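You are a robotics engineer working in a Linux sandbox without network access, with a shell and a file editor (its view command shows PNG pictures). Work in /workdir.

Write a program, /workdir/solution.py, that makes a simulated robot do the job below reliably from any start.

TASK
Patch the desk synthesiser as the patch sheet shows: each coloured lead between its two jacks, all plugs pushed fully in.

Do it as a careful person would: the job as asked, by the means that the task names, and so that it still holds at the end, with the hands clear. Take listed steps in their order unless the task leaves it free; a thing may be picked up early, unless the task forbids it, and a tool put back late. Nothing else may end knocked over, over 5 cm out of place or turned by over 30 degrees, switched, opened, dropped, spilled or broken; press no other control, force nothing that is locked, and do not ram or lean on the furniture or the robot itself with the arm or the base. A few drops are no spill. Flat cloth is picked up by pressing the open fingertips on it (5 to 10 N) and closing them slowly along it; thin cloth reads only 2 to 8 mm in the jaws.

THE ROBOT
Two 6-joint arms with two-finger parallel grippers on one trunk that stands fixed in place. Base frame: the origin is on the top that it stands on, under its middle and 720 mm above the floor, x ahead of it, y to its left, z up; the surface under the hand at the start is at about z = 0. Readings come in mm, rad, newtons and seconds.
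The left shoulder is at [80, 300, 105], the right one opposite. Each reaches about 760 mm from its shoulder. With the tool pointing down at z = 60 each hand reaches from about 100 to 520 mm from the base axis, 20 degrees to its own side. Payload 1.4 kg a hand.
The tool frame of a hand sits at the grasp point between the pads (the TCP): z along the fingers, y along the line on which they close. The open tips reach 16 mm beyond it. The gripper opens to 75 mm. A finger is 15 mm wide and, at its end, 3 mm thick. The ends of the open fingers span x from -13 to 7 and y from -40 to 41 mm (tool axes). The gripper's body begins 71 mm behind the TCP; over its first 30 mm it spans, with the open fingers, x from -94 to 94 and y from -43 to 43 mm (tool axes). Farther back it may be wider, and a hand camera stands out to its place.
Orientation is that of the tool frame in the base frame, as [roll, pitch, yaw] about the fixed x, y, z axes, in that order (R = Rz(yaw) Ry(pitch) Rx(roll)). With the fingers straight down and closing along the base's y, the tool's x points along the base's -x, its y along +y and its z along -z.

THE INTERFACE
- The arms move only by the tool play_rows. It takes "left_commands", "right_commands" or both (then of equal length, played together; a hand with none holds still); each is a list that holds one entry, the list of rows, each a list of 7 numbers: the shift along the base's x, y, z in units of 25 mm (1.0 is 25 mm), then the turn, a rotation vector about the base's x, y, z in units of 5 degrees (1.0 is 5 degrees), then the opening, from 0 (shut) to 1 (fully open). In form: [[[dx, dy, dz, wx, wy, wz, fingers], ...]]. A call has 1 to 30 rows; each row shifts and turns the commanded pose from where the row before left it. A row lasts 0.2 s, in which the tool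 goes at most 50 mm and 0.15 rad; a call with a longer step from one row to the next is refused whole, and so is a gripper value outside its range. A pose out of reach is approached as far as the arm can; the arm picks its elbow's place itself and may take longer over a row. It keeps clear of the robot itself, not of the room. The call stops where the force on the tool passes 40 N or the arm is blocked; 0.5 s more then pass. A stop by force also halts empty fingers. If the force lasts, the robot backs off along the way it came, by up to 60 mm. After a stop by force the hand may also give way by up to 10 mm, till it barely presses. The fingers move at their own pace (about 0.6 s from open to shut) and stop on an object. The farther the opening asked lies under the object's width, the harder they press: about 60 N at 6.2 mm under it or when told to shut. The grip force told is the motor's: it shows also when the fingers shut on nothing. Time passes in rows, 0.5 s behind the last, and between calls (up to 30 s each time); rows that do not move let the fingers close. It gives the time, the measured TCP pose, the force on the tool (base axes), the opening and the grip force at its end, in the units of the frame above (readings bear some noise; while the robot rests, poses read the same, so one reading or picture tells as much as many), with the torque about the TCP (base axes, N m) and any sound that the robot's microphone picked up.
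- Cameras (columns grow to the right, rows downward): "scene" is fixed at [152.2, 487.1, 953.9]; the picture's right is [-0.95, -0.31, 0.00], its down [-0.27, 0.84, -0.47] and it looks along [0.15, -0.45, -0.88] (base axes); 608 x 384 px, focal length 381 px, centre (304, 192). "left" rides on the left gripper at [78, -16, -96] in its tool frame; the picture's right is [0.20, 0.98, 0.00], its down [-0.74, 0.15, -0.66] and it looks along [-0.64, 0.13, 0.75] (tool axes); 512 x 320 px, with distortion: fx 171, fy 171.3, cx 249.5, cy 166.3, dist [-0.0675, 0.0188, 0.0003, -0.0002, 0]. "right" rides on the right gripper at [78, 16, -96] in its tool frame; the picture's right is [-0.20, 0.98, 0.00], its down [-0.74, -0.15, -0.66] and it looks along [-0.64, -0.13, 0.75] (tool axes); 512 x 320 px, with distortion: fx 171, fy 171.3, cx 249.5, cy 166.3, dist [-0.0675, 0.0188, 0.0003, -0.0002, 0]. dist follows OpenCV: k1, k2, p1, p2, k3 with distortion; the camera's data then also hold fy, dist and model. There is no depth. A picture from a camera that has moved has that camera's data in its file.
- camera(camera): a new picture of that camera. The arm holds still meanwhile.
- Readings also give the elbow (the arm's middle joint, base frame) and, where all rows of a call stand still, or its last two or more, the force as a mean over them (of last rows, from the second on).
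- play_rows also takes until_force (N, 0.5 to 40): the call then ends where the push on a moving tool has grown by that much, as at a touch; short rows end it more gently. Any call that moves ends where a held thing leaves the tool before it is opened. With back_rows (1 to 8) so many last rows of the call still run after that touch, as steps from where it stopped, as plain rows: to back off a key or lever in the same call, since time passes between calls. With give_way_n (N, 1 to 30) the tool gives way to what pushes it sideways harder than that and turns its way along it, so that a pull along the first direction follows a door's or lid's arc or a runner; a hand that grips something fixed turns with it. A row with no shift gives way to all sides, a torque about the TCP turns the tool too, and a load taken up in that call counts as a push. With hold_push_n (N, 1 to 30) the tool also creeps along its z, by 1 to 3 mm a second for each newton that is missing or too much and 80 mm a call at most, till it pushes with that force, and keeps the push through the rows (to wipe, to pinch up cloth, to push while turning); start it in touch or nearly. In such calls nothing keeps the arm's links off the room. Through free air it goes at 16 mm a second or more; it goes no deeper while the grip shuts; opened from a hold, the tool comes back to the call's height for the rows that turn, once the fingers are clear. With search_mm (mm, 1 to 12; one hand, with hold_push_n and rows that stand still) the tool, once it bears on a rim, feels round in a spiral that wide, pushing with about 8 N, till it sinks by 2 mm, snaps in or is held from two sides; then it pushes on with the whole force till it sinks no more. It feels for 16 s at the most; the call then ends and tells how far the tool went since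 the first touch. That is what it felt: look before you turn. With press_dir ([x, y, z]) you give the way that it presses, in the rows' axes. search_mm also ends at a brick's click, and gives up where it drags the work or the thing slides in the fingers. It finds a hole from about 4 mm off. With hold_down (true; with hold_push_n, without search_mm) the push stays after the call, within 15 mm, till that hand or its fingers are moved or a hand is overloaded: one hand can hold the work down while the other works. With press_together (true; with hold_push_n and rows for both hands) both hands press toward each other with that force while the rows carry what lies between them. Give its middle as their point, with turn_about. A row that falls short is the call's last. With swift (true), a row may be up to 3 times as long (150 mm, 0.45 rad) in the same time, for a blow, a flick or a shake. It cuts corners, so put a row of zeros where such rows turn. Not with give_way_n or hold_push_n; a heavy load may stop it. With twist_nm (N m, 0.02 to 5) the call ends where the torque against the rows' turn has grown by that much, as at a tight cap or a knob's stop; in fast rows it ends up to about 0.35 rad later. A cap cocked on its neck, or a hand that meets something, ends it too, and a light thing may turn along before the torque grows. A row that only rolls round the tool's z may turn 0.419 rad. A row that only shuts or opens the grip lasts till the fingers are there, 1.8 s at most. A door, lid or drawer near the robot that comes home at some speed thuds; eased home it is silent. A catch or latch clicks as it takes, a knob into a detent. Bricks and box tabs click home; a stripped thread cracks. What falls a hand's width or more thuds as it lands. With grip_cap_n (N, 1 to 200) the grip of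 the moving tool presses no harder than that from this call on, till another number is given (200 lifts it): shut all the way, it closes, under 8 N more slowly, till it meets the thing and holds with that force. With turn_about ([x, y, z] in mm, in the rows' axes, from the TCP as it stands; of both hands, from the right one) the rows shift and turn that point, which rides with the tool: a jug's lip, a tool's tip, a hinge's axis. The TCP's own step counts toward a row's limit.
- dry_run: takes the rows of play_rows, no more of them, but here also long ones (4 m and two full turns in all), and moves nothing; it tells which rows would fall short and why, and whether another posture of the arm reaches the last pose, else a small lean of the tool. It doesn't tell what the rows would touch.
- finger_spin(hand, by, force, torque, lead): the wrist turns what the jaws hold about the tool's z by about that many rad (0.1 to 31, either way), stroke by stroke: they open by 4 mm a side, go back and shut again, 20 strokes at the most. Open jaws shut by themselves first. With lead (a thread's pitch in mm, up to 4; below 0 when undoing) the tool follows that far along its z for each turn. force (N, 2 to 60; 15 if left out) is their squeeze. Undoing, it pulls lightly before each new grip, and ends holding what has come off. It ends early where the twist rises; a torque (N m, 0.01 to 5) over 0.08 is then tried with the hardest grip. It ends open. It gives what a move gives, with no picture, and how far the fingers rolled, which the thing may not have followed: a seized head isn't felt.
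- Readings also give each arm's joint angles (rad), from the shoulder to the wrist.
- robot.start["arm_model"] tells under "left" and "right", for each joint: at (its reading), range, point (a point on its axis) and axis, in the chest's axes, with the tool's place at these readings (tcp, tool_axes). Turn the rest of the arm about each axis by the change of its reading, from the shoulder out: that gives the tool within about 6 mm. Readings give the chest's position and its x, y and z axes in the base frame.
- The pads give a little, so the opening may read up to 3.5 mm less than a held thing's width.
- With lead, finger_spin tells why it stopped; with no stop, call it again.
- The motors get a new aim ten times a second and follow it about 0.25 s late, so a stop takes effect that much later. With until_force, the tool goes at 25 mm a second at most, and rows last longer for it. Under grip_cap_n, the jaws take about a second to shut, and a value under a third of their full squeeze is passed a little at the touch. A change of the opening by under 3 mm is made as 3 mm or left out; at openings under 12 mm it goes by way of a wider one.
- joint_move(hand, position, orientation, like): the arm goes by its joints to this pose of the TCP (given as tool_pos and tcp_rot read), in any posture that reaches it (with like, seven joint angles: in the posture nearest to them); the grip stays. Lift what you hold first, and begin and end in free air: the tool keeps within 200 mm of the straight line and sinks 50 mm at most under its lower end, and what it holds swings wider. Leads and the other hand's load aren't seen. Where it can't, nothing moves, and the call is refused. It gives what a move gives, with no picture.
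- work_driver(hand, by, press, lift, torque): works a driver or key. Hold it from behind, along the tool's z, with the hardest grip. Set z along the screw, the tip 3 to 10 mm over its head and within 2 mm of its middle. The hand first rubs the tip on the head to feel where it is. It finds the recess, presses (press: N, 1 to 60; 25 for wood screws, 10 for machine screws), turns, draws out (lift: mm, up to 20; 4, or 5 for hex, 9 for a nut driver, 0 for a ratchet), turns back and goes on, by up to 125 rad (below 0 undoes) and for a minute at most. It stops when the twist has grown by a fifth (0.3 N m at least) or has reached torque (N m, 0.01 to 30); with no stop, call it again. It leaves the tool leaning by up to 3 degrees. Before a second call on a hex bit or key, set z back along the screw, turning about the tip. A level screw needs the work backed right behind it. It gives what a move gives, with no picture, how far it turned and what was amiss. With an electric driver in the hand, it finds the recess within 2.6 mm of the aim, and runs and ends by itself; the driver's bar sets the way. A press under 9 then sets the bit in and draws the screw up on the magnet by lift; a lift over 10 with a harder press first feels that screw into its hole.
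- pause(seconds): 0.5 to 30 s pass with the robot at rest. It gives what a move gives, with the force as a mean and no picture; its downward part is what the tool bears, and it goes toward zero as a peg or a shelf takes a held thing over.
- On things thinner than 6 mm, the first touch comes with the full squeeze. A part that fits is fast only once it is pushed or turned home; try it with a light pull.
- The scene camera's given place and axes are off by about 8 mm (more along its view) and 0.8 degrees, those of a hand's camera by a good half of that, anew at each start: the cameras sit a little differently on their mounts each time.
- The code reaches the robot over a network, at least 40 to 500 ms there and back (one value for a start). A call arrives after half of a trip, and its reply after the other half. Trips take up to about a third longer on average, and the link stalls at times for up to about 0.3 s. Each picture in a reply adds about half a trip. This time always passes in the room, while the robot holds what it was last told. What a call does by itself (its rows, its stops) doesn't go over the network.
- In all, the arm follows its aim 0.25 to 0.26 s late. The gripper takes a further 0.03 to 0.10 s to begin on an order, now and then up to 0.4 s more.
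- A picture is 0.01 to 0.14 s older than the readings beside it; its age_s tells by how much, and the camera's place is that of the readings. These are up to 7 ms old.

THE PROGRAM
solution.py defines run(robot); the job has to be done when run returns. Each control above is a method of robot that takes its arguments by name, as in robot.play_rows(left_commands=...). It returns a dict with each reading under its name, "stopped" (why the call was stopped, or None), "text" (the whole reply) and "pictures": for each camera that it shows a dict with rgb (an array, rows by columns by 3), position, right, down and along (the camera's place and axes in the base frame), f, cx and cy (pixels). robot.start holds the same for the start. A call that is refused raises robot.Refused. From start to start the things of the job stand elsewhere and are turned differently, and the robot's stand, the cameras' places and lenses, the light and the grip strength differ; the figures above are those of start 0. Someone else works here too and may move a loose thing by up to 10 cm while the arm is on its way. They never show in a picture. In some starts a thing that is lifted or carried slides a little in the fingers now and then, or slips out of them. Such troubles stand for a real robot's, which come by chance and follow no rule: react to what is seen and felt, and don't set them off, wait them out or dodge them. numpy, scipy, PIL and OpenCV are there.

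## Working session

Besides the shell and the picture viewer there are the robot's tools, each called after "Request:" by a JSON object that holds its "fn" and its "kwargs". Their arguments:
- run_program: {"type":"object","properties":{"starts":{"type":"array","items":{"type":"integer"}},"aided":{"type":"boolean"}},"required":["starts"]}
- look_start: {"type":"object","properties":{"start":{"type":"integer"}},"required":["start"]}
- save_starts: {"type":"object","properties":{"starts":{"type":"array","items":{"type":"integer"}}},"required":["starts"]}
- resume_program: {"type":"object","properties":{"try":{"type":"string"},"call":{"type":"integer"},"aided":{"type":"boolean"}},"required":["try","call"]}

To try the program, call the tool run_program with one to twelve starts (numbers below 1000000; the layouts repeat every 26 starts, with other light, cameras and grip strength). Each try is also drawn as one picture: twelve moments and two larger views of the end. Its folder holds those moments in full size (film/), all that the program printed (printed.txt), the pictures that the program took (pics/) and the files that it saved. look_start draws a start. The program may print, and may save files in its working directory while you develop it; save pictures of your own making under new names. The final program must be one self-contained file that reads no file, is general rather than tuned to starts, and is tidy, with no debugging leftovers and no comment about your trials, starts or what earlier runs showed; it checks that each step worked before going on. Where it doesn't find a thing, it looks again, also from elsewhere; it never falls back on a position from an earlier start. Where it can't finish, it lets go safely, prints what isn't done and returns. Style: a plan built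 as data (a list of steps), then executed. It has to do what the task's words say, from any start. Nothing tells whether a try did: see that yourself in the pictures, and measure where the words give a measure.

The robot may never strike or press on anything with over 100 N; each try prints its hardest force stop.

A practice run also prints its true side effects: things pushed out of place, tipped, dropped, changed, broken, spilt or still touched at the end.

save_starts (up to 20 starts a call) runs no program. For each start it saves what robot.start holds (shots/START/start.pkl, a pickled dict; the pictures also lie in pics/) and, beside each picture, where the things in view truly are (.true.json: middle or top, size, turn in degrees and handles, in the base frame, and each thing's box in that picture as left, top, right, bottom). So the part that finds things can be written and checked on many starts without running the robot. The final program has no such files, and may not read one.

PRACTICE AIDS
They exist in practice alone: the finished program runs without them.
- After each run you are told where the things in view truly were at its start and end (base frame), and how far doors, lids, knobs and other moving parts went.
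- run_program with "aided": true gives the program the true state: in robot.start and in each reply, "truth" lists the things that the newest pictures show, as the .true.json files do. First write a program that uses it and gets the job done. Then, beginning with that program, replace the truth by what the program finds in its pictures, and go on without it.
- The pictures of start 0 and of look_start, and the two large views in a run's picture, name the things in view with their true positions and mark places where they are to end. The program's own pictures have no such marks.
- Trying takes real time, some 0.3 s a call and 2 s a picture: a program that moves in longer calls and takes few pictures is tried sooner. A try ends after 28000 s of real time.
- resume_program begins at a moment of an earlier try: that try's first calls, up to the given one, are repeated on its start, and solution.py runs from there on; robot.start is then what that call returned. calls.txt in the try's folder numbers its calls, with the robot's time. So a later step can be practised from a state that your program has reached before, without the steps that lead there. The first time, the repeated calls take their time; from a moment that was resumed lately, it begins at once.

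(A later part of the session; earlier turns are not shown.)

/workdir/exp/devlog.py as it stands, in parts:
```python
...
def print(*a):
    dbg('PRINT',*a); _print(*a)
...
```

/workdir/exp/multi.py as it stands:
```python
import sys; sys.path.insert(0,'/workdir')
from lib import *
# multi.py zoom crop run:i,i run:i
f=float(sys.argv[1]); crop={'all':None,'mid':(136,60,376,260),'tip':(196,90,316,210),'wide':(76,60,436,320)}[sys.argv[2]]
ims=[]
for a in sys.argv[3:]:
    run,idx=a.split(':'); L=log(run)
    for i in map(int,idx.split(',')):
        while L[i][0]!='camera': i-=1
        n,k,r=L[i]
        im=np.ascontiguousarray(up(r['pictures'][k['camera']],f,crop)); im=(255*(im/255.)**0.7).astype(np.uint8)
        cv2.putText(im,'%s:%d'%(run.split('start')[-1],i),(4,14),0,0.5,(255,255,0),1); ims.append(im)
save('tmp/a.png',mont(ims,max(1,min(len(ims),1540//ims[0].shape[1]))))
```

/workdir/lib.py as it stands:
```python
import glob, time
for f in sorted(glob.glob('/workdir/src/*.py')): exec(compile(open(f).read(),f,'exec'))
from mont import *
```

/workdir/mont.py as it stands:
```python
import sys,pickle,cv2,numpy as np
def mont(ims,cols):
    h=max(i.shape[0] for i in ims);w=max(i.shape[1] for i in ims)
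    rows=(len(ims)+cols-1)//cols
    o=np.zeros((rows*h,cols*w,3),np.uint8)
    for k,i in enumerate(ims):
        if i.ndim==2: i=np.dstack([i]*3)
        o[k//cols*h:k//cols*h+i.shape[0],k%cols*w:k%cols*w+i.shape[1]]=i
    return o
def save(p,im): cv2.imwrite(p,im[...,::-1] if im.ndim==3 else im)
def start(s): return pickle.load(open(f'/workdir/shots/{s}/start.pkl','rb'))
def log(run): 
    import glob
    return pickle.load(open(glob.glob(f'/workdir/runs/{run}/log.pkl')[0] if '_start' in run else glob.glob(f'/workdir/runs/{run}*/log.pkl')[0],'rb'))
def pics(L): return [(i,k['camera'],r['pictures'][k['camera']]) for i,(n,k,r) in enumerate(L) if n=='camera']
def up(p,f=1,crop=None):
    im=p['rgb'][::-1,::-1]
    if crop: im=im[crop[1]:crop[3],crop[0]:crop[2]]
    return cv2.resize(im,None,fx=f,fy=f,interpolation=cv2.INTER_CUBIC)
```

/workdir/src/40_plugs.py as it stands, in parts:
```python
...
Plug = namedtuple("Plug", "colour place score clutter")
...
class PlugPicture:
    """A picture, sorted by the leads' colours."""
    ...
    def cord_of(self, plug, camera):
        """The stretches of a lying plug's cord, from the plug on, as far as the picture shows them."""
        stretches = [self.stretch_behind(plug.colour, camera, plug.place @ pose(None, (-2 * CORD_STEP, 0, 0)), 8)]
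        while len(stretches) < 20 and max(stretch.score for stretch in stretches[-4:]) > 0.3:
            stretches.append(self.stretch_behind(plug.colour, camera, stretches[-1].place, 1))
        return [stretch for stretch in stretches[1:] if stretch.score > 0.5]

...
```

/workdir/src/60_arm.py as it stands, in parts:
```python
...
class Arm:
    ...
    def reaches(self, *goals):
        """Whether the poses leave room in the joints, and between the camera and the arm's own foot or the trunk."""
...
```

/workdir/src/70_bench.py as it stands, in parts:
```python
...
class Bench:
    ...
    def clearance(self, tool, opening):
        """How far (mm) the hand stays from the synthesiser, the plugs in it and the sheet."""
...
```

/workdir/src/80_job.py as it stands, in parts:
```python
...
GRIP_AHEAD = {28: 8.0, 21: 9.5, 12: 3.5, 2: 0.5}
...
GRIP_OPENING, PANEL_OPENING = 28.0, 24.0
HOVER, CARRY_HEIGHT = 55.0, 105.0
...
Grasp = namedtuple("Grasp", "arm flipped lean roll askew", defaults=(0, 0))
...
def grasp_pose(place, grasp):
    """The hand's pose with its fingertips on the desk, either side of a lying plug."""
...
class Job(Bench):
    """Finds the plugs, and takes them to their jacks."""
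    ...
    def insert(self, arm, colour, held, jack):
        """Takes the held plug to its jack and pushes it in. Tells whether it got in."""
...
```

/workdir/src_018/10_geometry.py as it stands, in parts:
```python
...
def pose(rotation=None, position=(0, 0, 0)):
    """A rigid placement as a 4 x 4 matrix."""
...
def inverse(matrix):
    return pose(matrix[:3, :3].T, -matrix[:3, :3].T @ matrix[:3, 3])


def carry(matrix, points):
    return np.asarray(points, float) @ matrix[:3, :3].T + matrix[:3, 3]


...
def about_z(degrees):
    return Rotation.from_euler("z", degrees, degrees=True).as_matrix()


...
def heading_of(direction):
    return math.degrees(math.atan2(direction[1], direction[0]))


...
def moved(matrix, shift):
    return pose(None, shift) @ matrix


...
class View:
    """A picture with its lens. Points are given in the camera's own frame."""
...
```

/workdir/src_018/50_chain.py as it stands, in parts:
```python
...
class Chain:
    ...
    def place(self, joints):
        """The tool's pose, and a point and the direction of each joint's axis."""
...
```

View /workdir/tmp/a.png

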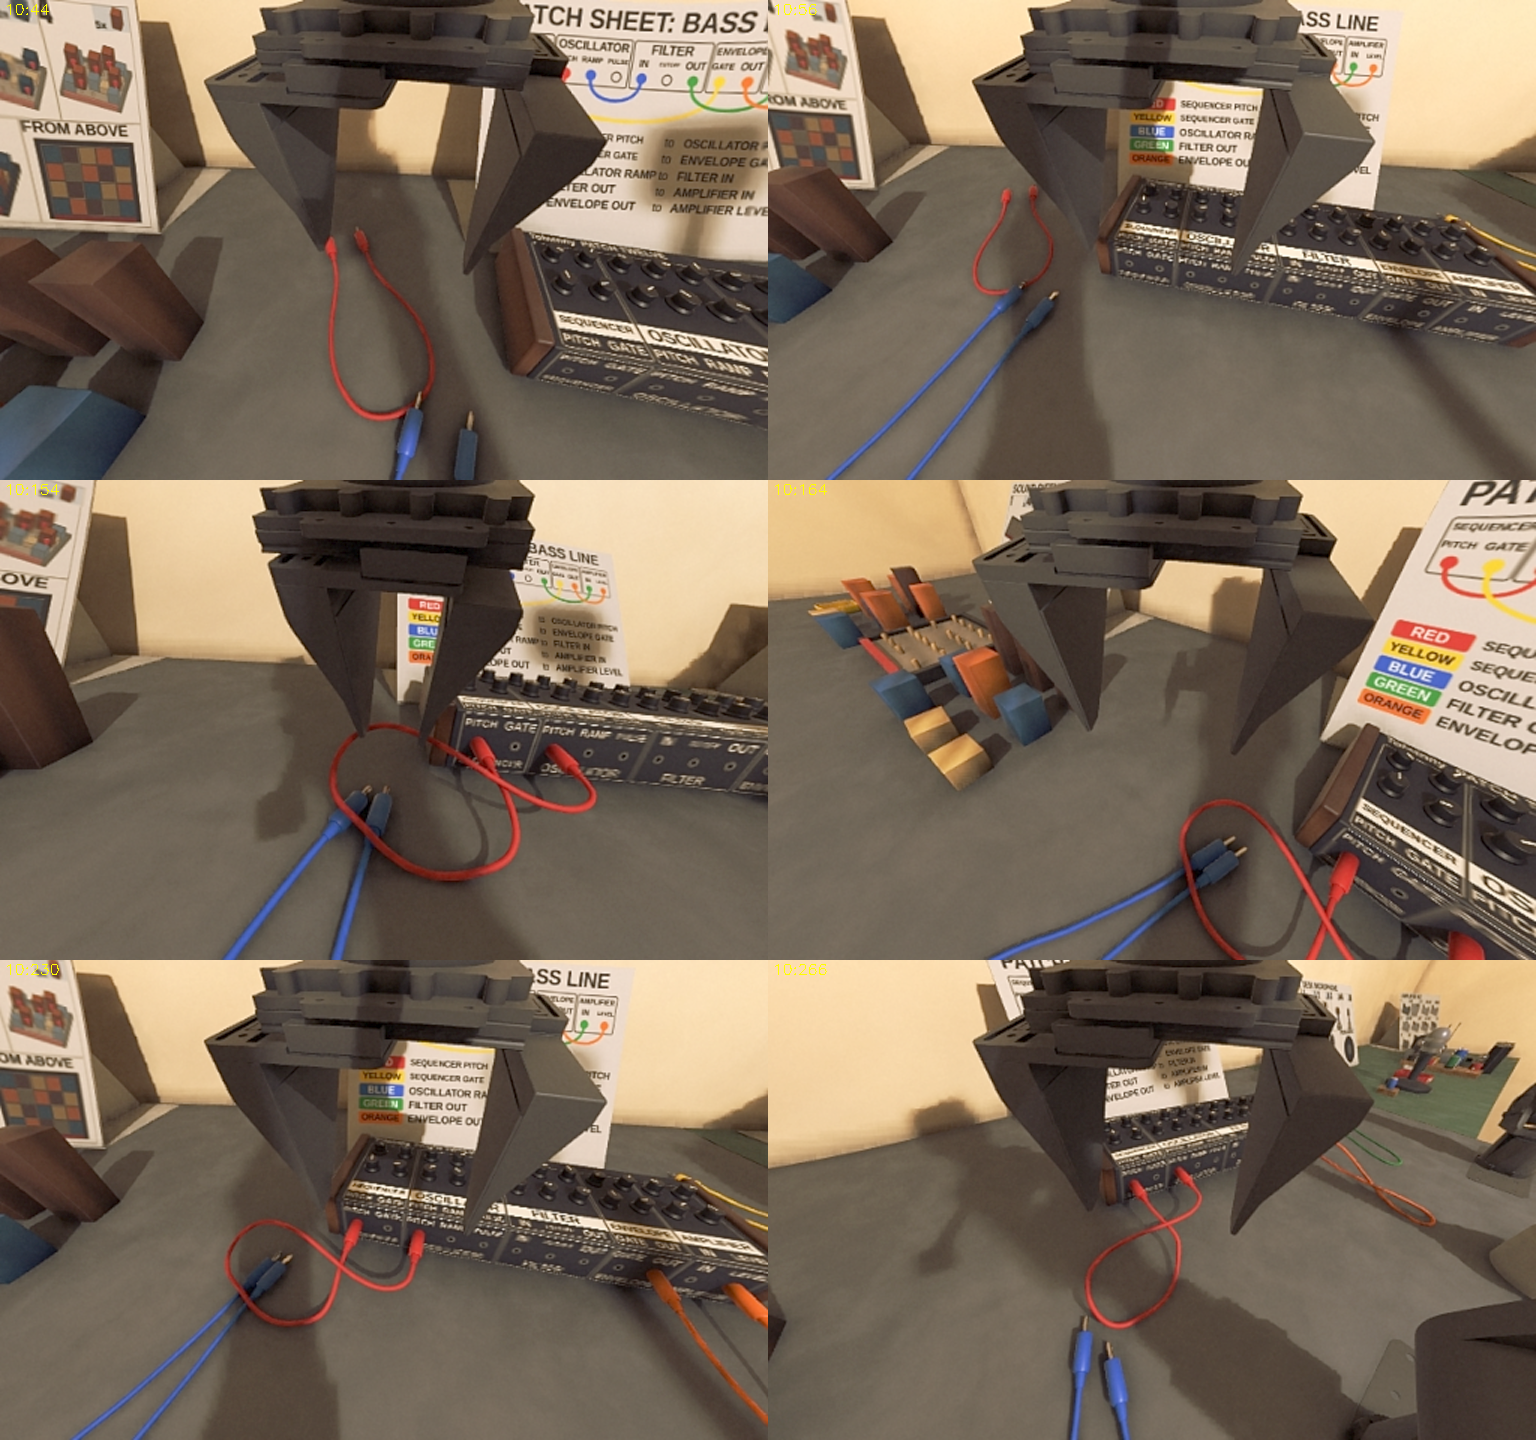

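```bash
cd /workdir && sed -n 255,420p runs/020_start10/dbg.txt | grep -v -E "sees$|aimed|press" | cut -c1-200; python3 exp/multi.py 1 all 020_start10:38,50,293,321,386,389,392,400,463,489,504,558
```

```text
[466] right sees g0.73/0.31(340,-169,-15)
[472] right sees g0.73/0.41(351,-159,-19)
[474] right sees g0.74/0.42(353,-158,-18)
[476] drag green [ 259.78 -124.58] -18.8 right (False, 2, 0, 0) [-90.29 -79.05   0.  ] [ 263.65 -169.86] 19.73
[480] touch -1.2 [2.6 0.1 8.4]
[480] down [ 0.42  1.02 -1.2 ] -1.2
[481] cord held 1.7
[487] right sees g0.73/0.44(276,-211,4)
[489] right sees g0.76/0.46(276,-213,1)
[489] take green [ 276.47 -213.25] 1.77 right (False, 28, 0, 0) 4.37 10
[491] right sees g0.77/0.47(276,-212,2)
[493] touch -0.93 [-5.9  0.  11.1]
[493] down [-1.34  1.9  -0.81] -0.93
[494] PRINT green lead into AMPLIFIER IN: the fingers closed to 22.1 mm, not on the green plug
[494] STEP green lead into AMPLIFIER IN
[498] right sees g0.70/0.46(274,-220,2)
[502] right sees g0.72/0.47(275,-220,2)
[504] right sees g0.71/0.46(274,-222,1)
[504] take green [ 274.55 -222.61] 1.93 right (False, 28, 12, 0) 6.8 10
[506] right sees g0.77/0.48(274,-220,0)
[508] touch -0.81 [-4.  -2.8  9.3]
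[508] down [ 2.85  3.33 -0.72] -0.81
[509] PRINT green lead into AMPLIFIER IN: the fingers closed to 21.6 mm, not on the green plug
[509] STEP green lead into AMPLIFIER IN
[513] right sees g0.67/0.41(278,-219,2)
[515] right sees g0.71/0.39(277,-219,2)
[517] right sees g0.68/0.39(279,-218,3)
[519] right sees g0.68/0.40(278,-222,2)
[521] drag green [ 198.29 -223.29] 2.11 right (False, 2, 0, 0) [-63.78 101.65   0.  ] [ 193.9  -175.28] -42.09
[525] touch 0.46 [-0.8 -2.5  9.1]
[525] down [-0.09  0.22  0.5 ] 0.46
[526] cord held 1.7
[534] right sees g0.76/0.44(221,-136,-14)
[536] right sees g0.68/0.45(223,-139,54)
[540] right sees g0.66/0.35(221,-139,16)
[558] take green [ 221.18 -136.  ] -14.44 right (False, 28, 0, 0) 5.61 10
[569] right sees g0.69/0.46(223,-140,58)
[573] right sees g0.65/0.36(221,-139,16)
[589] left sees g0.66/0.63(662,230,79)
[601] take green [ 223.86 -140.07] 58.78 right (False, 28, 12, 0) 9.16 10
[610] right sees g0.68/0.46(225,-139,56)
[630] left sees g0.65/0.61(663,229,80)
[642] take green [ 225.12 -139.66] 56.9 right (False, 28, -12, 0) 13.31 10
[644] right sees g0.69/0.46(221,-137,-15)
[651] right sees g0.68/0.45(224,-139,56)
[655] right sees g0.65/0.36(220,-139,15)
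[683] take green [ 224.69 -139.77] 56.62 right (False, 21, 0, 0) 17.58 10
[685] right sees g0.67/0.45(220,-136,-16)
[692] right sees g0.67/0.47(224,-140,61)
[712] left sees g0.65/0.58(663,226,79)
[724] take green [ 224.98 -140.65] 61.73 right (False, 28, 0, 0) 22.09 10
[726] right sees g0.65/0.46(221,-137,-16)
[733] right sees g0.66/0.32(224,-142,-117)
[737] right sees g0.65/0.35(221,-138,16)
[753] left sees g0.67/0.59(662,228,80)
[765] take green [ 224.46 -142.11] -117.9 left (False, 28, 12, 0) 24.58 10
[779] right sees g0.66/0.46(225,-140,64)
[783] right sees g0.73/0.48(220,-135,-16)
[799] left sees g0.66/0.61(662,227,79)
[805] drag green [ 152.96 -117.56] -16.5 right (False, 2, 0, 0) [ 34.07 115.06   0.  ] [195.02 -72.07] -83.45
[809] touch -2.15 [ 3.2 -1.5 11.1]
[809] down [ 0.85  1.   -2.16] -2.0
[810] cord held 1.7
[813] PRINT green lead into AMPLIFIER IN: the green plug didn't go into AMPLIFIER IN
[813] STEP green lead into FILTER OUT
[816] right sees g0.95/0.00(214,-147,-34) g0.94/0.51(247,-49,-26)
[816] take green [247.97 -49.81] -26.77 right (False, 28, 0, 0) 5.03 7
[818] right sees g0.95/0.00(216,-146,-34)
[821] right sees g0.95/0.00(215,-145,-34)
[823] right sees g0.95/0.00(213,-147,-34) g0.94/0.46(247,-49,-26)
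[823] take green [247.45 -49.96] -26.72 left (False, 28, 0, 0) 6.68 7
[827] left sees g0.94/0.00(215,-145,-35) g0.76/0.94(249,-49,-27)
[829] touch -1.54 [0.4 0.1 5.5]
[829] down [ 0.67 -0.15 -1.54] -1.54
[835] hold [-6.7   0.69] 0.75 10.4
[838] lay [248.48   8.16] -11.64
[847] right sees g0.94/0.00(213,-141,-49) g0.93/0.63(247,8,-9)
[847] take green [247.9    8.01] -9.99 left (False, 28, 0, 0) 6.3 7
[851] left sees g0.93/0.00(250,6,-11)
[853] touch -1.21 [-0.2 -0.3  4.3]
[856] touch 0.15 [0.6 0.7 1.4]
[856] down [ 0.99 -1.83  0.25] 0.15
[860] PRINT green lead into FILTER OUT: the left arm fell short of [288.  74. 105.]
[860] STEP green lead into FILTER OUT
[868] right sees g0.95/0.00(214,-140,-51)
[870] right sees g0.95/0.00(213,-142,-50)
```

View /workdir/tmp/a.png

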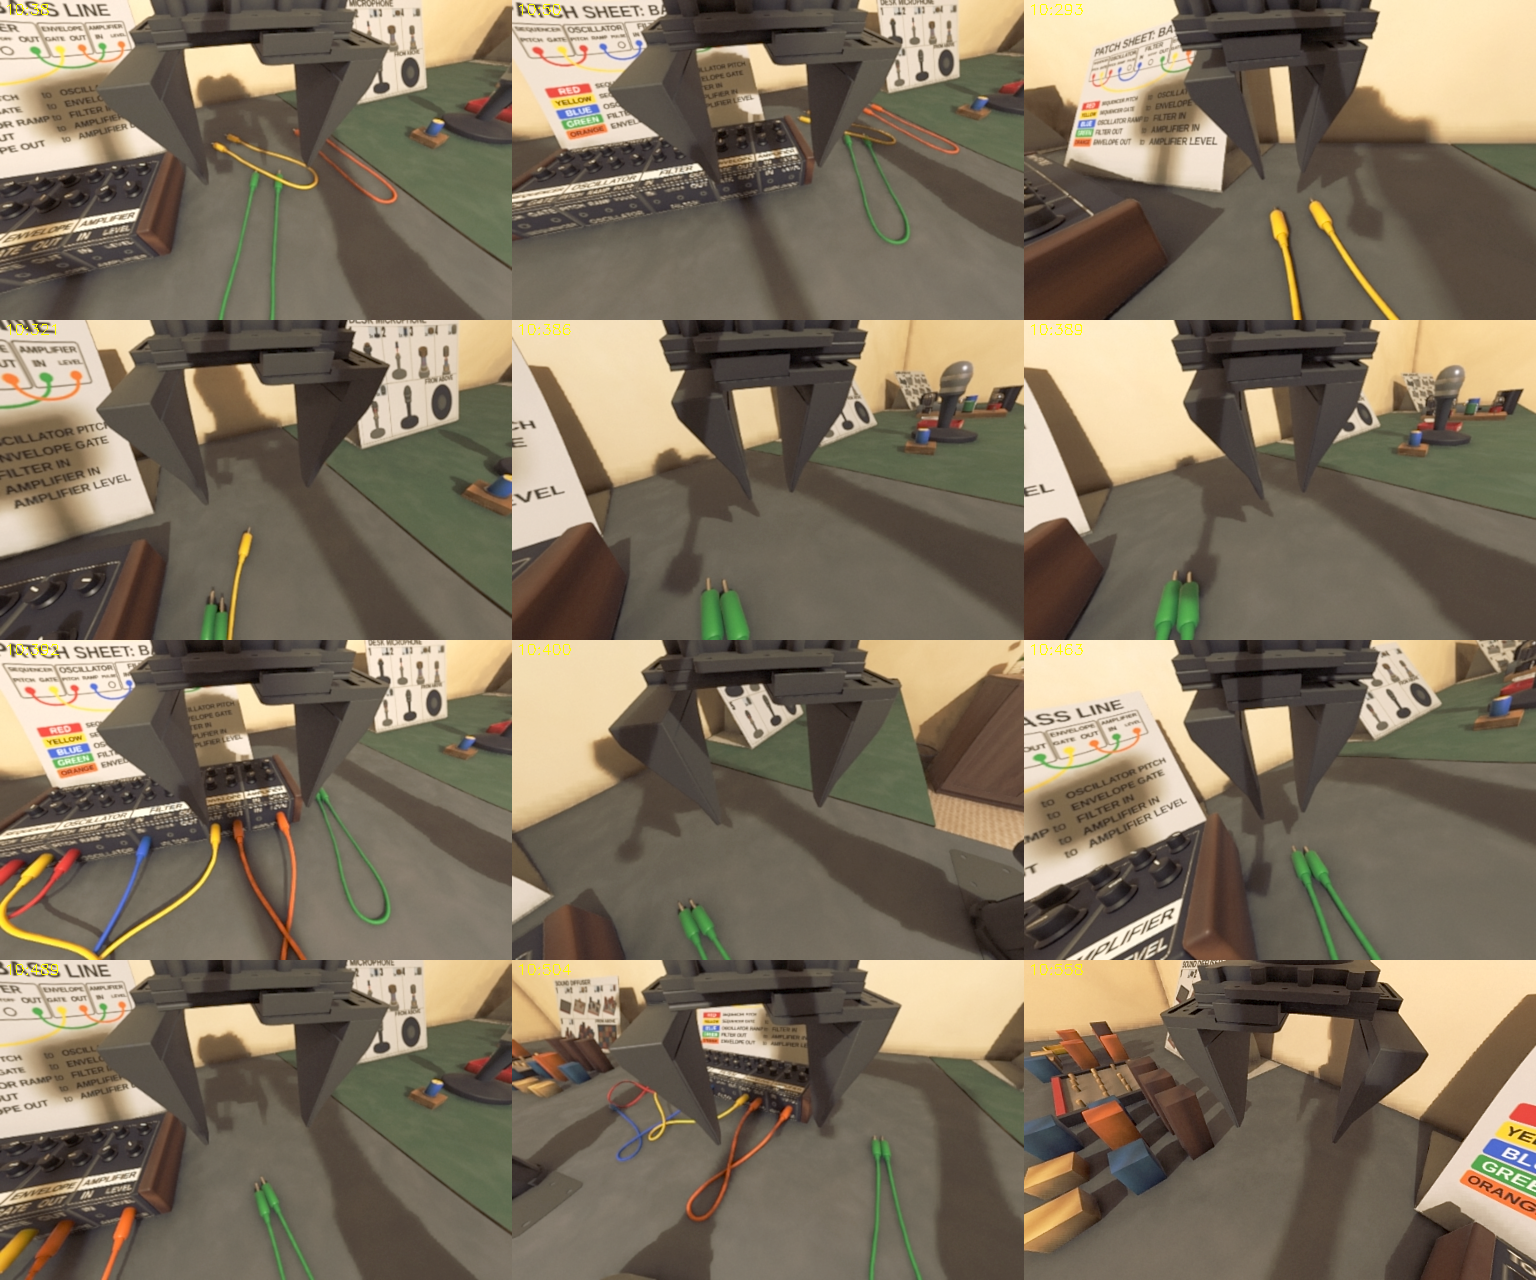

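```bash
cd /workdir && grep -v -E "sees$|aimed|press|cal " runs/020_start7/dbg.txt | sed -n 1,200p | cut -c1-220
```

```text
[0] STEP park the left arm
[2] STEP park the right arm
[4] STEP measure the left fingers
[9] STEP measure the left arm
[19] STEP measure the right fingers
[26] STEP measure the right arm
[36] STEP read the sheet
[36] sheet 0.73 ryrbubugyog?
[36] sheet 0.75 ryrbubugyogo
[36] sheet 0.69 ????ubugyogo
[36] STEP look over the desk
[39] right sees g0.95/0.00(449,-252,23) y0.95/0.00(429,-149,22) y0.94/0.03(444,-186,21) g0.94/0.00(465,-289,23) o0.67/0.04(469,-391,13)
[41] right sees g0.96/0.00(466,-289,24) y0.96/0.01(429,-150,22) g0.96/0.00(449,-253,25) y0.95/0.01(444,-187,22) o0.95/0.04(502,-383,15) o0.94/0.09(489,-344,16)
[45] left sees r0.96/0.00(322,483,-1) r0.96/0.01(321,442,-1) b0.95/0.00(419,422,19) b0.92/0.00(431,384,19)
[45] STEP yellow lead into ENVELOPE GATE
[45] take yellow [ 429.07 -150.12] 22.31 right (False, 28, 0, 0) -0.0 8
[49] right sees y0.97/0.00(430,-148,22) y0.96/0.09(445,-185,22)
[51] touch -0.01 [-2.6 -0.7  6.4]
[51] down [-1.22 -0.9   0.02] -0.01
[57] hold [-0.9   0.01] 0.86 10.3
[63] stuck [-5.13  0.82 -0.5 ]
[74] seating 8 [ 0.07 -0.11] 0.96
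[74] STEP yellow lead into SEQUENCER GATE
[76] right sees y0.81/0.01(356,-178,-29)
[76] take yellow [ 356.9 -178.5] -29.62 right (False, 28, 12, 0) 1.14 1
[78] right sees y0.96/0.00(356,-178,-26)
[80] touch 0.01 [-0.6  0.7  7.1]
[80] down [-0.16 -0.02  0.08] 0.01
[86] hold [-0.2 -0.1] 0.81 10.6
[96] seating 1 [ 0.85 -0.02] 0.96
[96] STEP red lead into SEQUENCER PITCH
[96] take red [321.04 442.67] -1.67 left (False, 28, 0, 0) 2.64 4
[101] left sees r0.97/0.01(322,442,-1) r0.96/0.01(324,482,-2)
[103] touch 1.29 [-2.2  0.1  9.6]
[103] down [-0.99  0.38  1.32] 1.29
[109] hold [0.47 0.26] 0.89 10.6
[117] stuck [-1.45  0.19 -1.71]
[128] seating 4 [0.44 0.34] 0.95
[139] gripped 10.6 [-3.26 -0.   10.81] [-2.24  0.   12.82]
[147] hold [-0.65 -0.21] 0.81 10.6
[153] PRINT red lead into SEQUENCER PITCH: the right arm was stopped: stopped in row 16 (right hand): the force on the tool passed its limit at 40 N (the readings are from after the stop); the commanded pose is now the m
[153] STEP red lead into SEQUENCER PITCH
[157] seating 0 [ 0.89 -0.03] 0.96
[157] STEP red lead into OSCILLATOR PITCH
[165] left sees r0.94/0.22(242,374,17)
[167] drag red [203.95 362.06] 17.44 left (False, 2, 0, 35) [-18.48 -82.97   0.  ] [200.62 316.12] 67.74
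[171] touch -1.36 [1.4 0.7 8.3]
[171] down [ 0.54  0.19 -1.33] -1.36
[172] cord held 1.6
[178] left sees r0.94/0.01(213,319,40)
[178] take red [213.05 319.65] 40.01 left (False, 28, 12, 0) 0.22 2
[180] left sees r0.95/0.05(212,321,40)
[182] touch -0.02 [-2.  -0.1  9. ]
[182] down [ 1.29 -0.84 -0.01] -0.02
[188] hold [0.32 0.17] 0.84 10.3
[199] seating 2 [ 0.48 -0.1 ] 0.96
[199] STEP blue lead into OSCILLATOR RAMP
[199] take blue [419.27 422.53] 19.85 left (False, 28, 0, 0) 0.18 3
[201] left sees b0.94/0.00(421,424,19) b0.92/0.00(435,386,20)
[203] touch 1.69 [ 0.  -0.4  8.3]
[203] down [2.97 1.18 1.69] 1.69
[209] hold [ 0.72 -0.47] 0.83 10.3
[217] stuck [-4.32 -0.88 -4.83]
[228] seating 3 [ 0.32 -0.19] 0.89
[228] STEP blue lead into FILTER IN
[232] left sees b0.96/0.03(272,329,28)
[240] PRINT blue lead into FILTER IN: no hand can take the blue plug
[240] STEP blue lead into FILTER IN
[248] PRINT blue lead into FILTER IN: no hand can take the blue plug
[248] STEP blue lead into FILTER IN
[256] PRINT blue lead into FILTER IN: no hand can take the blue plug
[256] STEP green lead into AMPLIFIER IN
[256] take green [ 449.13 -253.12] 25.2 right (False, 28, 0, 0) -0.25 10
[260] right sees g0.96/0.00(467,-287,25) g0.96/0.00(450,-250,25)
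[262] touch 0.23 [-1.2 -0.3  8. ]
[262] down [ 0.89 -0.55  0.24] 0.23
[268] hold [ 0.09 -0.35] 0.85 10.3
[279] seating 10 [ 1.01 -0.08] 0.95
[279] STEP green lead into FILTER OUT
[281] right sees g0.82/0.01(358,-254,-30)
[281] take green [ 358.93 -254.92] -30.97 right (False, 28, 0, 0) -0.19 7
[283] right sees g0.96/0.00(357,-254,-29)
[285] touch -0.22 [-2.2  0.   7.3]
[285] down [ 0.95 -0.26 -0.17] -0.22
[291] hold [-0.48 -0.1 ] 0.87 10.3
[302] seating 7 [ 0.2  -0.08] 0.95
[302] STEP orange lead into AMPLIFIER LEVEL
[302] take orange [ 489.87 -344.54] 16.41 right (False, 28, 0, 0) 0.55 11
[304] right sees o0.97/0.02(491,-344,17) o0.96/0.01(503,-383,17)
[306] touch 0.45 [-3.2  1.2  6.2]
[306] down [-0.94  0.67  0.54] 0.45
[312] hold [ 0.88 -0.22] 0.88 10.6
[324] seating 11 [1.   0.54] 0.96
[324] STEP orange lead into ENVELOPE OUT
[326] right sees o0.69/0.00(342,-299,144)
[328] right sees o0.95/0.00(339,-300,-35)
[328] take orange [ 339.81 -300.05] -35.51 right (False, 28, 0, 0) -0.29 9
[330] right sees o0.97/0.00(340,-300,-35)
[332] touch -0.45 [-2.3 -0.1  9.2]
[332] down [ 0.05 -0.57 -0.42] -0.45
[338] hold [ 0.25 -0.11] 0.88 10.3
[349] seating 9 [0.99 0.12] 0.96
[349] STEP check all plugs
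[354] seating 0 [ 1.03 -0.21] 0.96
[354] seating 1 [ 0.93 -0.57] 0.95
[354] seating 2 [0.5  0.13] 0.95
[356] seating 3 [0.46 0.28] 0.94
[358] seating 7 [ 0.9  -0.06] 0.95
[358] seating 8 [0.55 0.37] 0.95
[363] seating 9 [1.03 0.09] 0.96
[363] seating 10 [1.15 0.45] 0.95
[363] seating 11 [1.09 0.53] 0.95
[363] STEP blue lead into FILTER IN
[368] left sees b0.95/0.04(270,329,30)
[370] left sees b0.94/0.04(272,328,31)
[372] left sees b0.96/0.08(271,327,29)
[374] left sees b0.67/0.51(257,617,168)
[400] take blue [257.32 617.65] 168.97 left (True, 28, 0, 0) 13.75 None
[405] left sees b0.93/0.05(272,327,31)
[407] left sees b0.96/0.04(271,328,29)
[409] left sees b0.96/0.09(270,327,29)
[411] left sees b0.69/0.49(257,617,168)
[437] take blue [257.28 617.44] 168.62 left (True, 21, 0, 0) 17.45 None
[442] left sees b0.94/0.04(272,328,31)
[444] left sees b0.96/0.04(271,328,30)
[446] left sees b0.96/0.10(270,327,29)
[448] left sees b0.72/0.46(257,618,168)
[474] take blue [257.81 618.16] 168.39 left (True, 28, 12, 0) 20.52 None
[476] left sees b0.70/0.06(368,618,-4)
[479] left sees b0.94/0.04(272,328,31)
[481] left sees b0.96/0.03(271,328,29)
[483] left sees b0.96/0.09(270,327,29)
[485] left sees b0.70/0.36(271,698,88)
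[501] take blue [271.61 698.58] 88.09 left (False, 28, 0, 0) 5.53 5
[504] PRINT blue lead into FILTER IN: the left arm was stopped: stopped in row 16 (left hand): the force on the tool passed its limit at 40 N (the readings are from after the stop); the commanded pose is now the measured
[504] STEP blue lead into FILTER IN
[506] left sees b0.94/0.04(272,328,31)
[508] left sees b0.96/0.04(271,328,29)
[510] left sees b0.97/0.11(271,327,29)
[512] left sees b0.70/0.40(270,699,81)
[532] drag blue [264.37 659.48] 81.89 left (False, 2, 0, 0) [ -16.92 -118.8     0.  ] [253.09 580.28] 81.89
[535] touch 54.1 [-0.2 -0.7 20.2]
[535] PRINT blue lead into FILTER IN: something is in the left fingers' way
[535] STEP blue lead into FILTER IN
[539] left sees b0.94/0.04(272,328,31)
[541] left sees b0.96/0.03(271,329,29)
[543] left sees b0.96/0.09(270,327,29)
[545] left sees b0.67/0.38(272,703,89)
[565] drag blue [271.1  633.72] 89.14 left (False, 2, 0, 0) [  -1.8  -119.99    0.  ] [270.35 583.73] 89.14
[568] touch 53.53 [-0.6 -1.1 20.5]
[568] PRINT blue lead into FILTER IN: something is in the left fingers' way
[568] STEP check all plugs
[572] seating 0 [ 1.01 -0.19] 0.96
[572] seating 1 [ 0.94 -0.51] 0.95
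[572] seating 2 [0.68 0.2 ] 0.96
[574] seating 3 [0.61 0.32] 0.91
[576] seating 7 [ 0.18 -0.04] 0.95
[576] seating 8 [0.33 0.34] 0.95
[581] seating 9 [ 1.11 -0.07] 0.96
[581] seating 10 [1.48 0.44] 0.95
[581] seating 11 [1.23 0.46] 0.95
[581] STEP blue lead into FILTER IN
[586] left sees b0.93/0.04(272,327,31)
[588] left sees b0.96/0.03(272,328,29)
[590] left sees b0.96/0.06(270,328,30)
[592] left sees b0.71/0.39(271,702,88)
[612] drag blue [269.26 632.14] 88.04 left (False, 2, 0, 0) [  -4.11 -119.93    0.  ] [267.55 582.17] 88.04
[615] touch 53.52 [-0.8  1.  21.1]
[615] PRINT blue lead into FILTER IN: something is in the left fingers' way
[615] STEP blue lead into FILTER IN
[619] left sees b0.96/0.04(272,327,29)
[621] left sees b0.93/0.05(273,328,31)
[623] left sees b0.97/0.07(270,327,29)
[625] left sees b0.67/0.46(272,705,82)
[645] drag blue [267.   665.51] 82.76 left (False, 2, 0, 0) [ -15.13 -119.04    0.  ] [256.91 586.15] 82.76
[648] touch 53.36 [ 0.1  1.2 19.9]
[648] PRINT blue lead into FILTER IN: something is in the left fingers' way
[648] STEP blue lead into FILTER IN
[652] left sees b0.93/0.04(272,328,31)
[654] left sees b0.96/0.02(272,328,29)
[656] left sees b0.97/0.09(270,328,29)
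[658] left sees b0.69/0.23(270,697,80) b0.65/0.05(265,641,-86)
[684] take blue [265.92 641.78] -86.0 left (True, 28, 0, 0) 13.42 None
[689] left sees b0.96/0.03(271,327,29)
[691] left sees b0.94/0.05(272,328,31)
[693] left sees b0.97/0.07(270,327,29)
[695] left sees b0.80/0.00(264,642,-93)
[721] take blue [264.64 642.69] -93.12 left (True, 21, 0, 0) 14.33 None
[726] left sees b0.93/0.06(272,327,31)
[736] left sees b0.97/0.05(270,328,30)
[738] left sees b0.96/0.04(271,327,29)
[750] left sees b0.69/0.41(273,716,88)
[760] drag blue [272.51 676.91] 88.49 left (False, 2, 0, 0) [  -3.17 -119.96    0.  ] [270.4  596.93] 88.49
[763] touch 53.47 [ 0.  -2.1 18.4]
[763] PRINT blue lead into FILTER IN: something is in the left fingers' way
[763] STEP check all plugs
[767] seating 0 [ 1.18 -0.29] 0.95
[767] seating 1 [ 0.71 -0.55] 0.95
[767] seating 2 [0.12 0.12] 0.96
[769] seating 3 [0.54 0.32] 0.91
```

View /workdir/runs/020_start7/film.png

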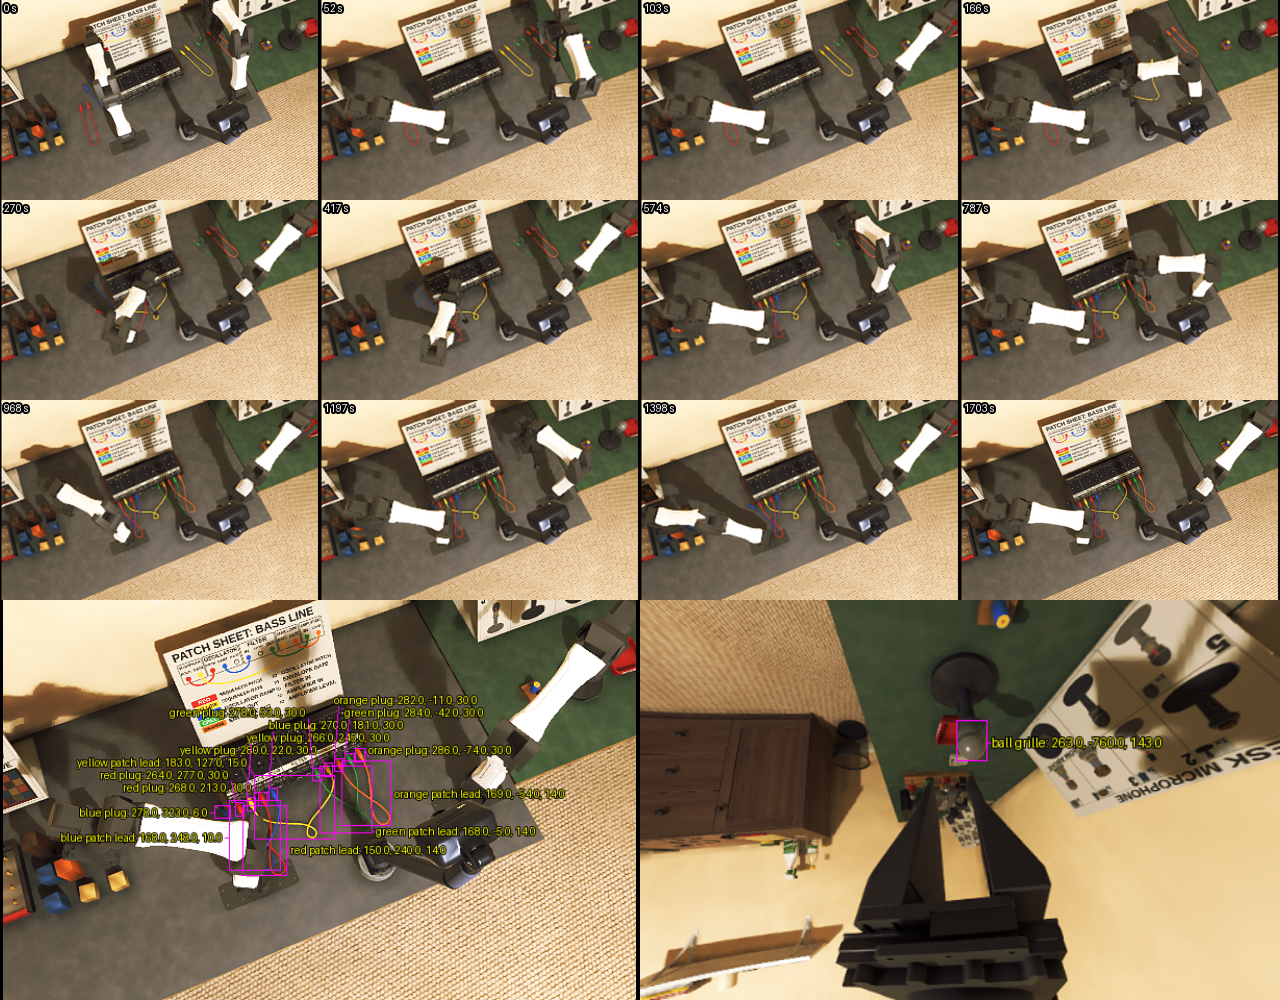

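```bash
cd /workdir && cat exp/dragt.py; python3 exp/multi.py 1.5 all 020_start7:201,232,236,374,485,535
```

```text
import sys,time,re; sys.path.insert(0,'/workdir')
from lib import *
def dbg(*a): print(*a)
class R: pass
for a in sys.argv[1:]:
    run,i,c,jack,seated=a.split(':'); L=log(run); n,k,r=L[int(i)]; nt=dict(r['notes'])['plugs']
    rb=R(); rb.start=L[0][2]; job=Job(rb)
    p=[float(x) for x in [l for l in open(f'/workdir/runs/{run}/dbg.txt') if ' cal ' in l][-1].rsplit('[',1)[1].strip(']\n').split()]
    job.panel=pose(about_z(p[5]),p[:3]); job.patch={'red':[0,2],'yellow':[1,8],'blue':[3,5],'green':[7,10],'orange':[9,11]}
    job.seated={j:next(c for c in job.patch if j in job.patch[c]) for j in map(int,seated.split(','))}
    pp=PlugPicture(View(r['pictures'][k['camera']]))
    plug=next(Plug(*p) for p in nt['found'] if p[0][0]==c)
    t=time.time(); ch=job.choose([plug],int(jack)); t1=time.time()
    d=job.plan_drag(plug,int(jack),pp,nt['camera'],ch.cost)
    f=lambda pl:'(%d,%d,%d)'%(*pl[:2,3],heading_of(pl[:3,0]))
    print(a,f(plug.place),'pick %.1f'%ch.cost,ch.grasp and (ch.grasp.arm.side,ch.grasp[1:]),'%.1fs %.1fs'%(t1-t,time.time()-t1),'drag %.1f'%d.cost,d.stretch and (f(d.stretch.place),d.grasp.arm.side,d.grasp[1:],np.round(d.shift),f(d.end)))
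```

View /workdir/tmp/a.png

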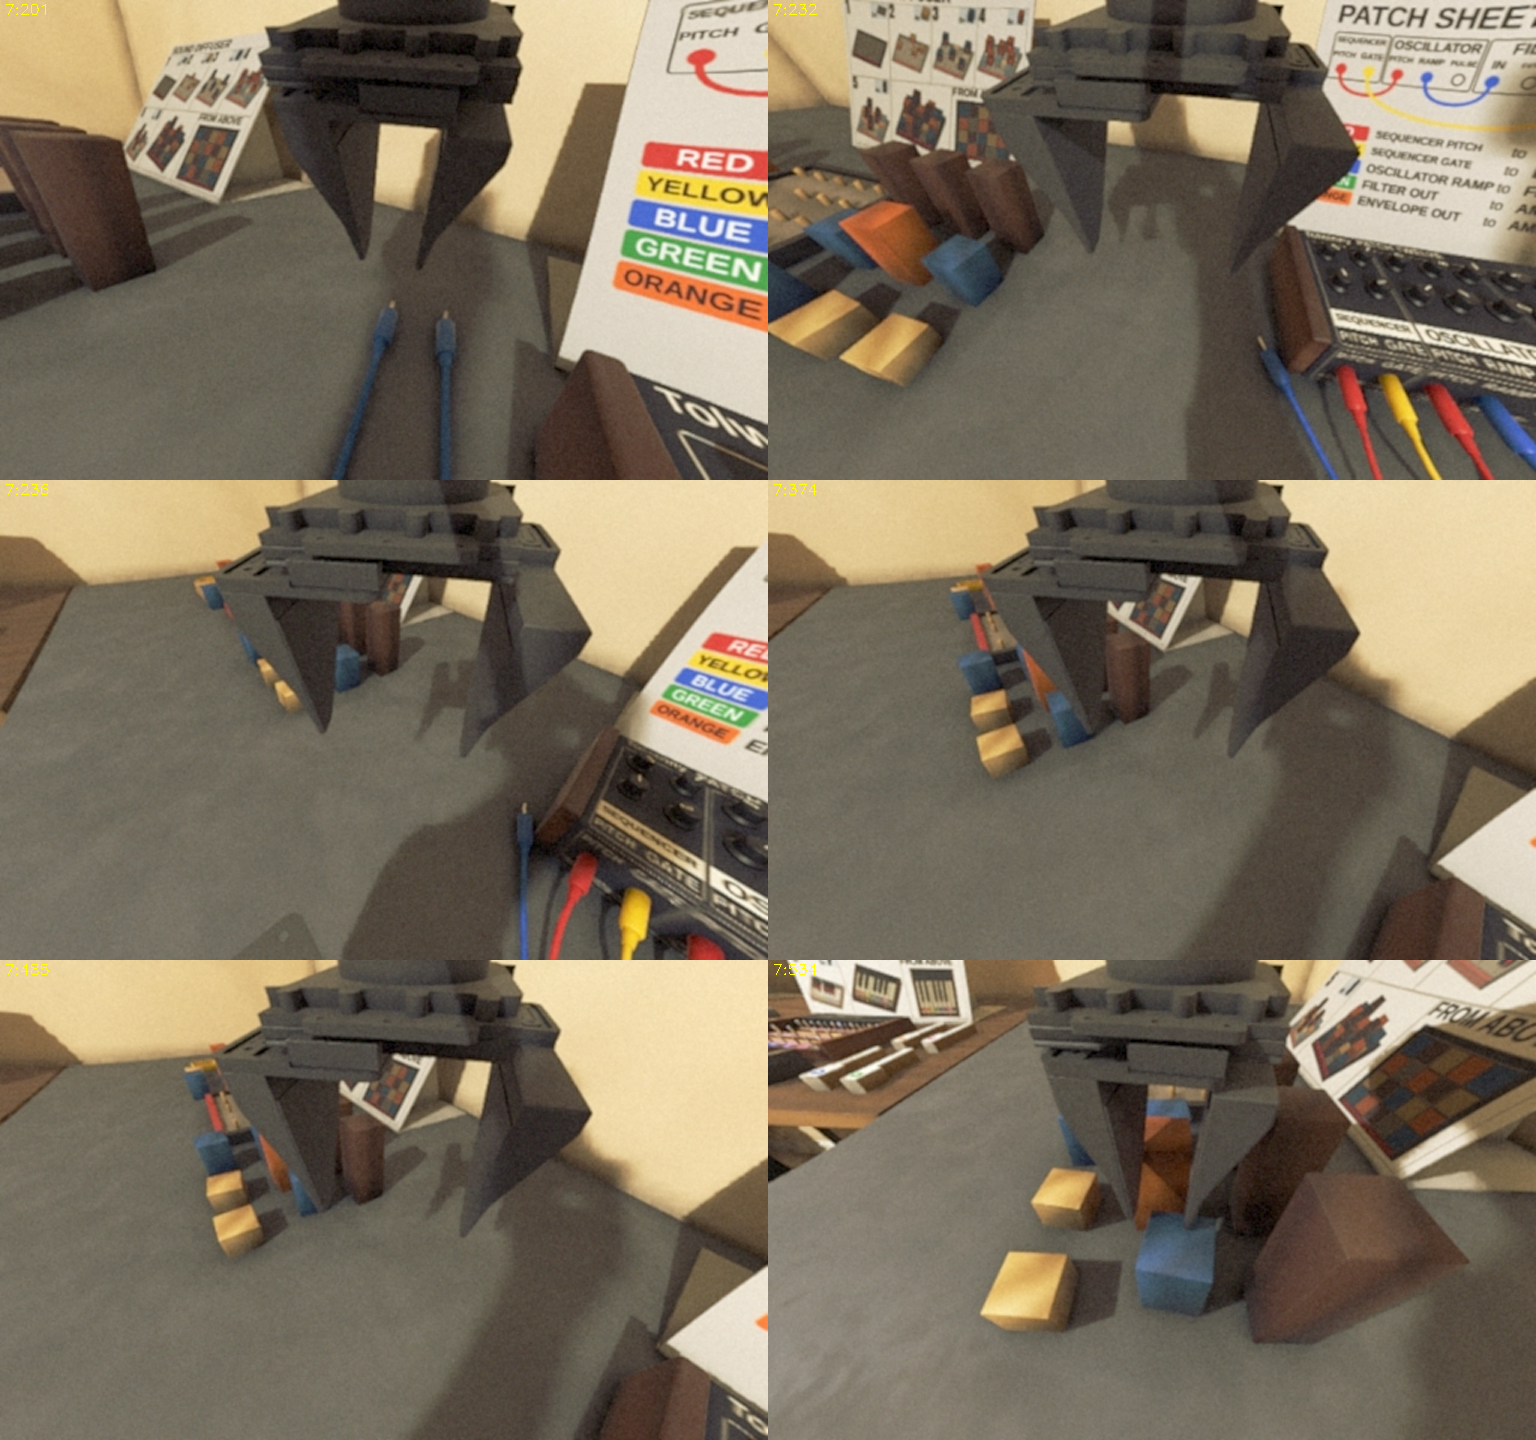

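```bash
cd /workdir && cat > exp/stuck.py <<'E'
import sys,time,re; sys.path.insert(0,'/workdir')
from lib import *
def dbg(*a): print(*a)
class R: pass
run,i,c,jack,seated=sys.argv[1].split(':'); L=log(run); n,k,r=L[int(i)]; nt=dict(r['notes'])['plugs']
rb=R(); rb.start=L[0][2]; job=Job(rb)
p=[float(x) for x in [l for l in open(f'/workdir/runs/{run}/dbg.txt') if ' cal ' in l][-1].rsplit('[',1)[1].strip(']\n').split()]
job.panel=pose(about_z(p[5]),p[:3]); job.patch={'red':[0,2],'yellow':[1,8],'blue':[3,5],'green':[7,10],'orange':[9,11]}
job.seated={j:next(c for c in job.patch if j in job.patch[c]) for j in map(int,seated.split(','))}
pp=PlugPicture(View(r['pictures'][k['camera']]))
plug=next(Plug(*p) for p in nt['found'] if p[0][0]==c)
print(p,carry(inverse(job.panel),plug.place[:3,3]))
f=lambda pl:'(%d,%d,%d)'%(*pl[:2,3],heading_of(pl[:3,0]))
for s in [plug]+pp.cord_of(plug,nt['camera']):
    print(f(s.place),round(s.score,2),round(s.clutter,2))
    for arm in job.arms:
        res=[]
        for flipped,lean,askew,roll in product((False,True),GRIP_AHEAD,(0,25,-25,50,-50),(0,20,-20)):
            g=Grasp(arm,flipped,lean,roll,askew)
            poses=[moved(grasp_pose(s.place,g),(0,0,up)) for up in (0,HOVER)]
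            gap=min(job.clearance(t,GRIP_OPENING) for t in poses)
            if gap>0 and arm.reaches(*poses): res.append((round(gap,1),)+tuple(g[1:]))
        print('   ',arm.side,len(res),sorted(res,reverse=True)[:5])
E
python3 exp/stuck.py 020_start7:232:b:5:0,1,2,3,8
```

```text
[282.51, 107.24, 0.0, 0.0, 0.0, 3.89] [  4.66767499 222.1981707    6.        ]
(272,329,28) 0.96 0.03
    left 1 [(0.5, False, 21, -20, -50)]
    right 0 []
(237,308,28) 1.0 0.0
    left 9 [(9.8, False, 2, -20, 50), (8.4, False, 12, -20, 50), (5.2, False, 2, -20, 25), (4.4, False, 21, -20, 50), (4.0, False, 28, -20, 50)]
    right 0 []
(228,304,28) 1.0 0.0
    left 11 [(7.1, False, 2, -20, 50), (4.2, False, 12, -20, 50), (4.0, False, 28, -20, 25), (2.3, False, 21, -20, 25), (2.0, False, 2, -20, 25)]
    right 0 []
(220,299,28) 1.0 0.0
    left 15 [(7.5, False, 21, 0, 25), (7.2, False, 21, -20, 50), (7.1, False, 21, -20, 25), (6.2, False, 28, -20, 25), (6.1, False, 28, 0, 25)]
    right 1 [(0.5, False, 28, 20, 25)]
(211,294,28) 0.62 0.02
    left 19 [(14.8, False, 21, -20, 50), (12.9, False, 21, -20, 25), (11.4, False, 28, -20, 25), (10.3, False, 12, -20, 50), (9.0, False, 12, -20, 25)]
    right 1 [(3.4, False, 28, 20, 25)]
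```

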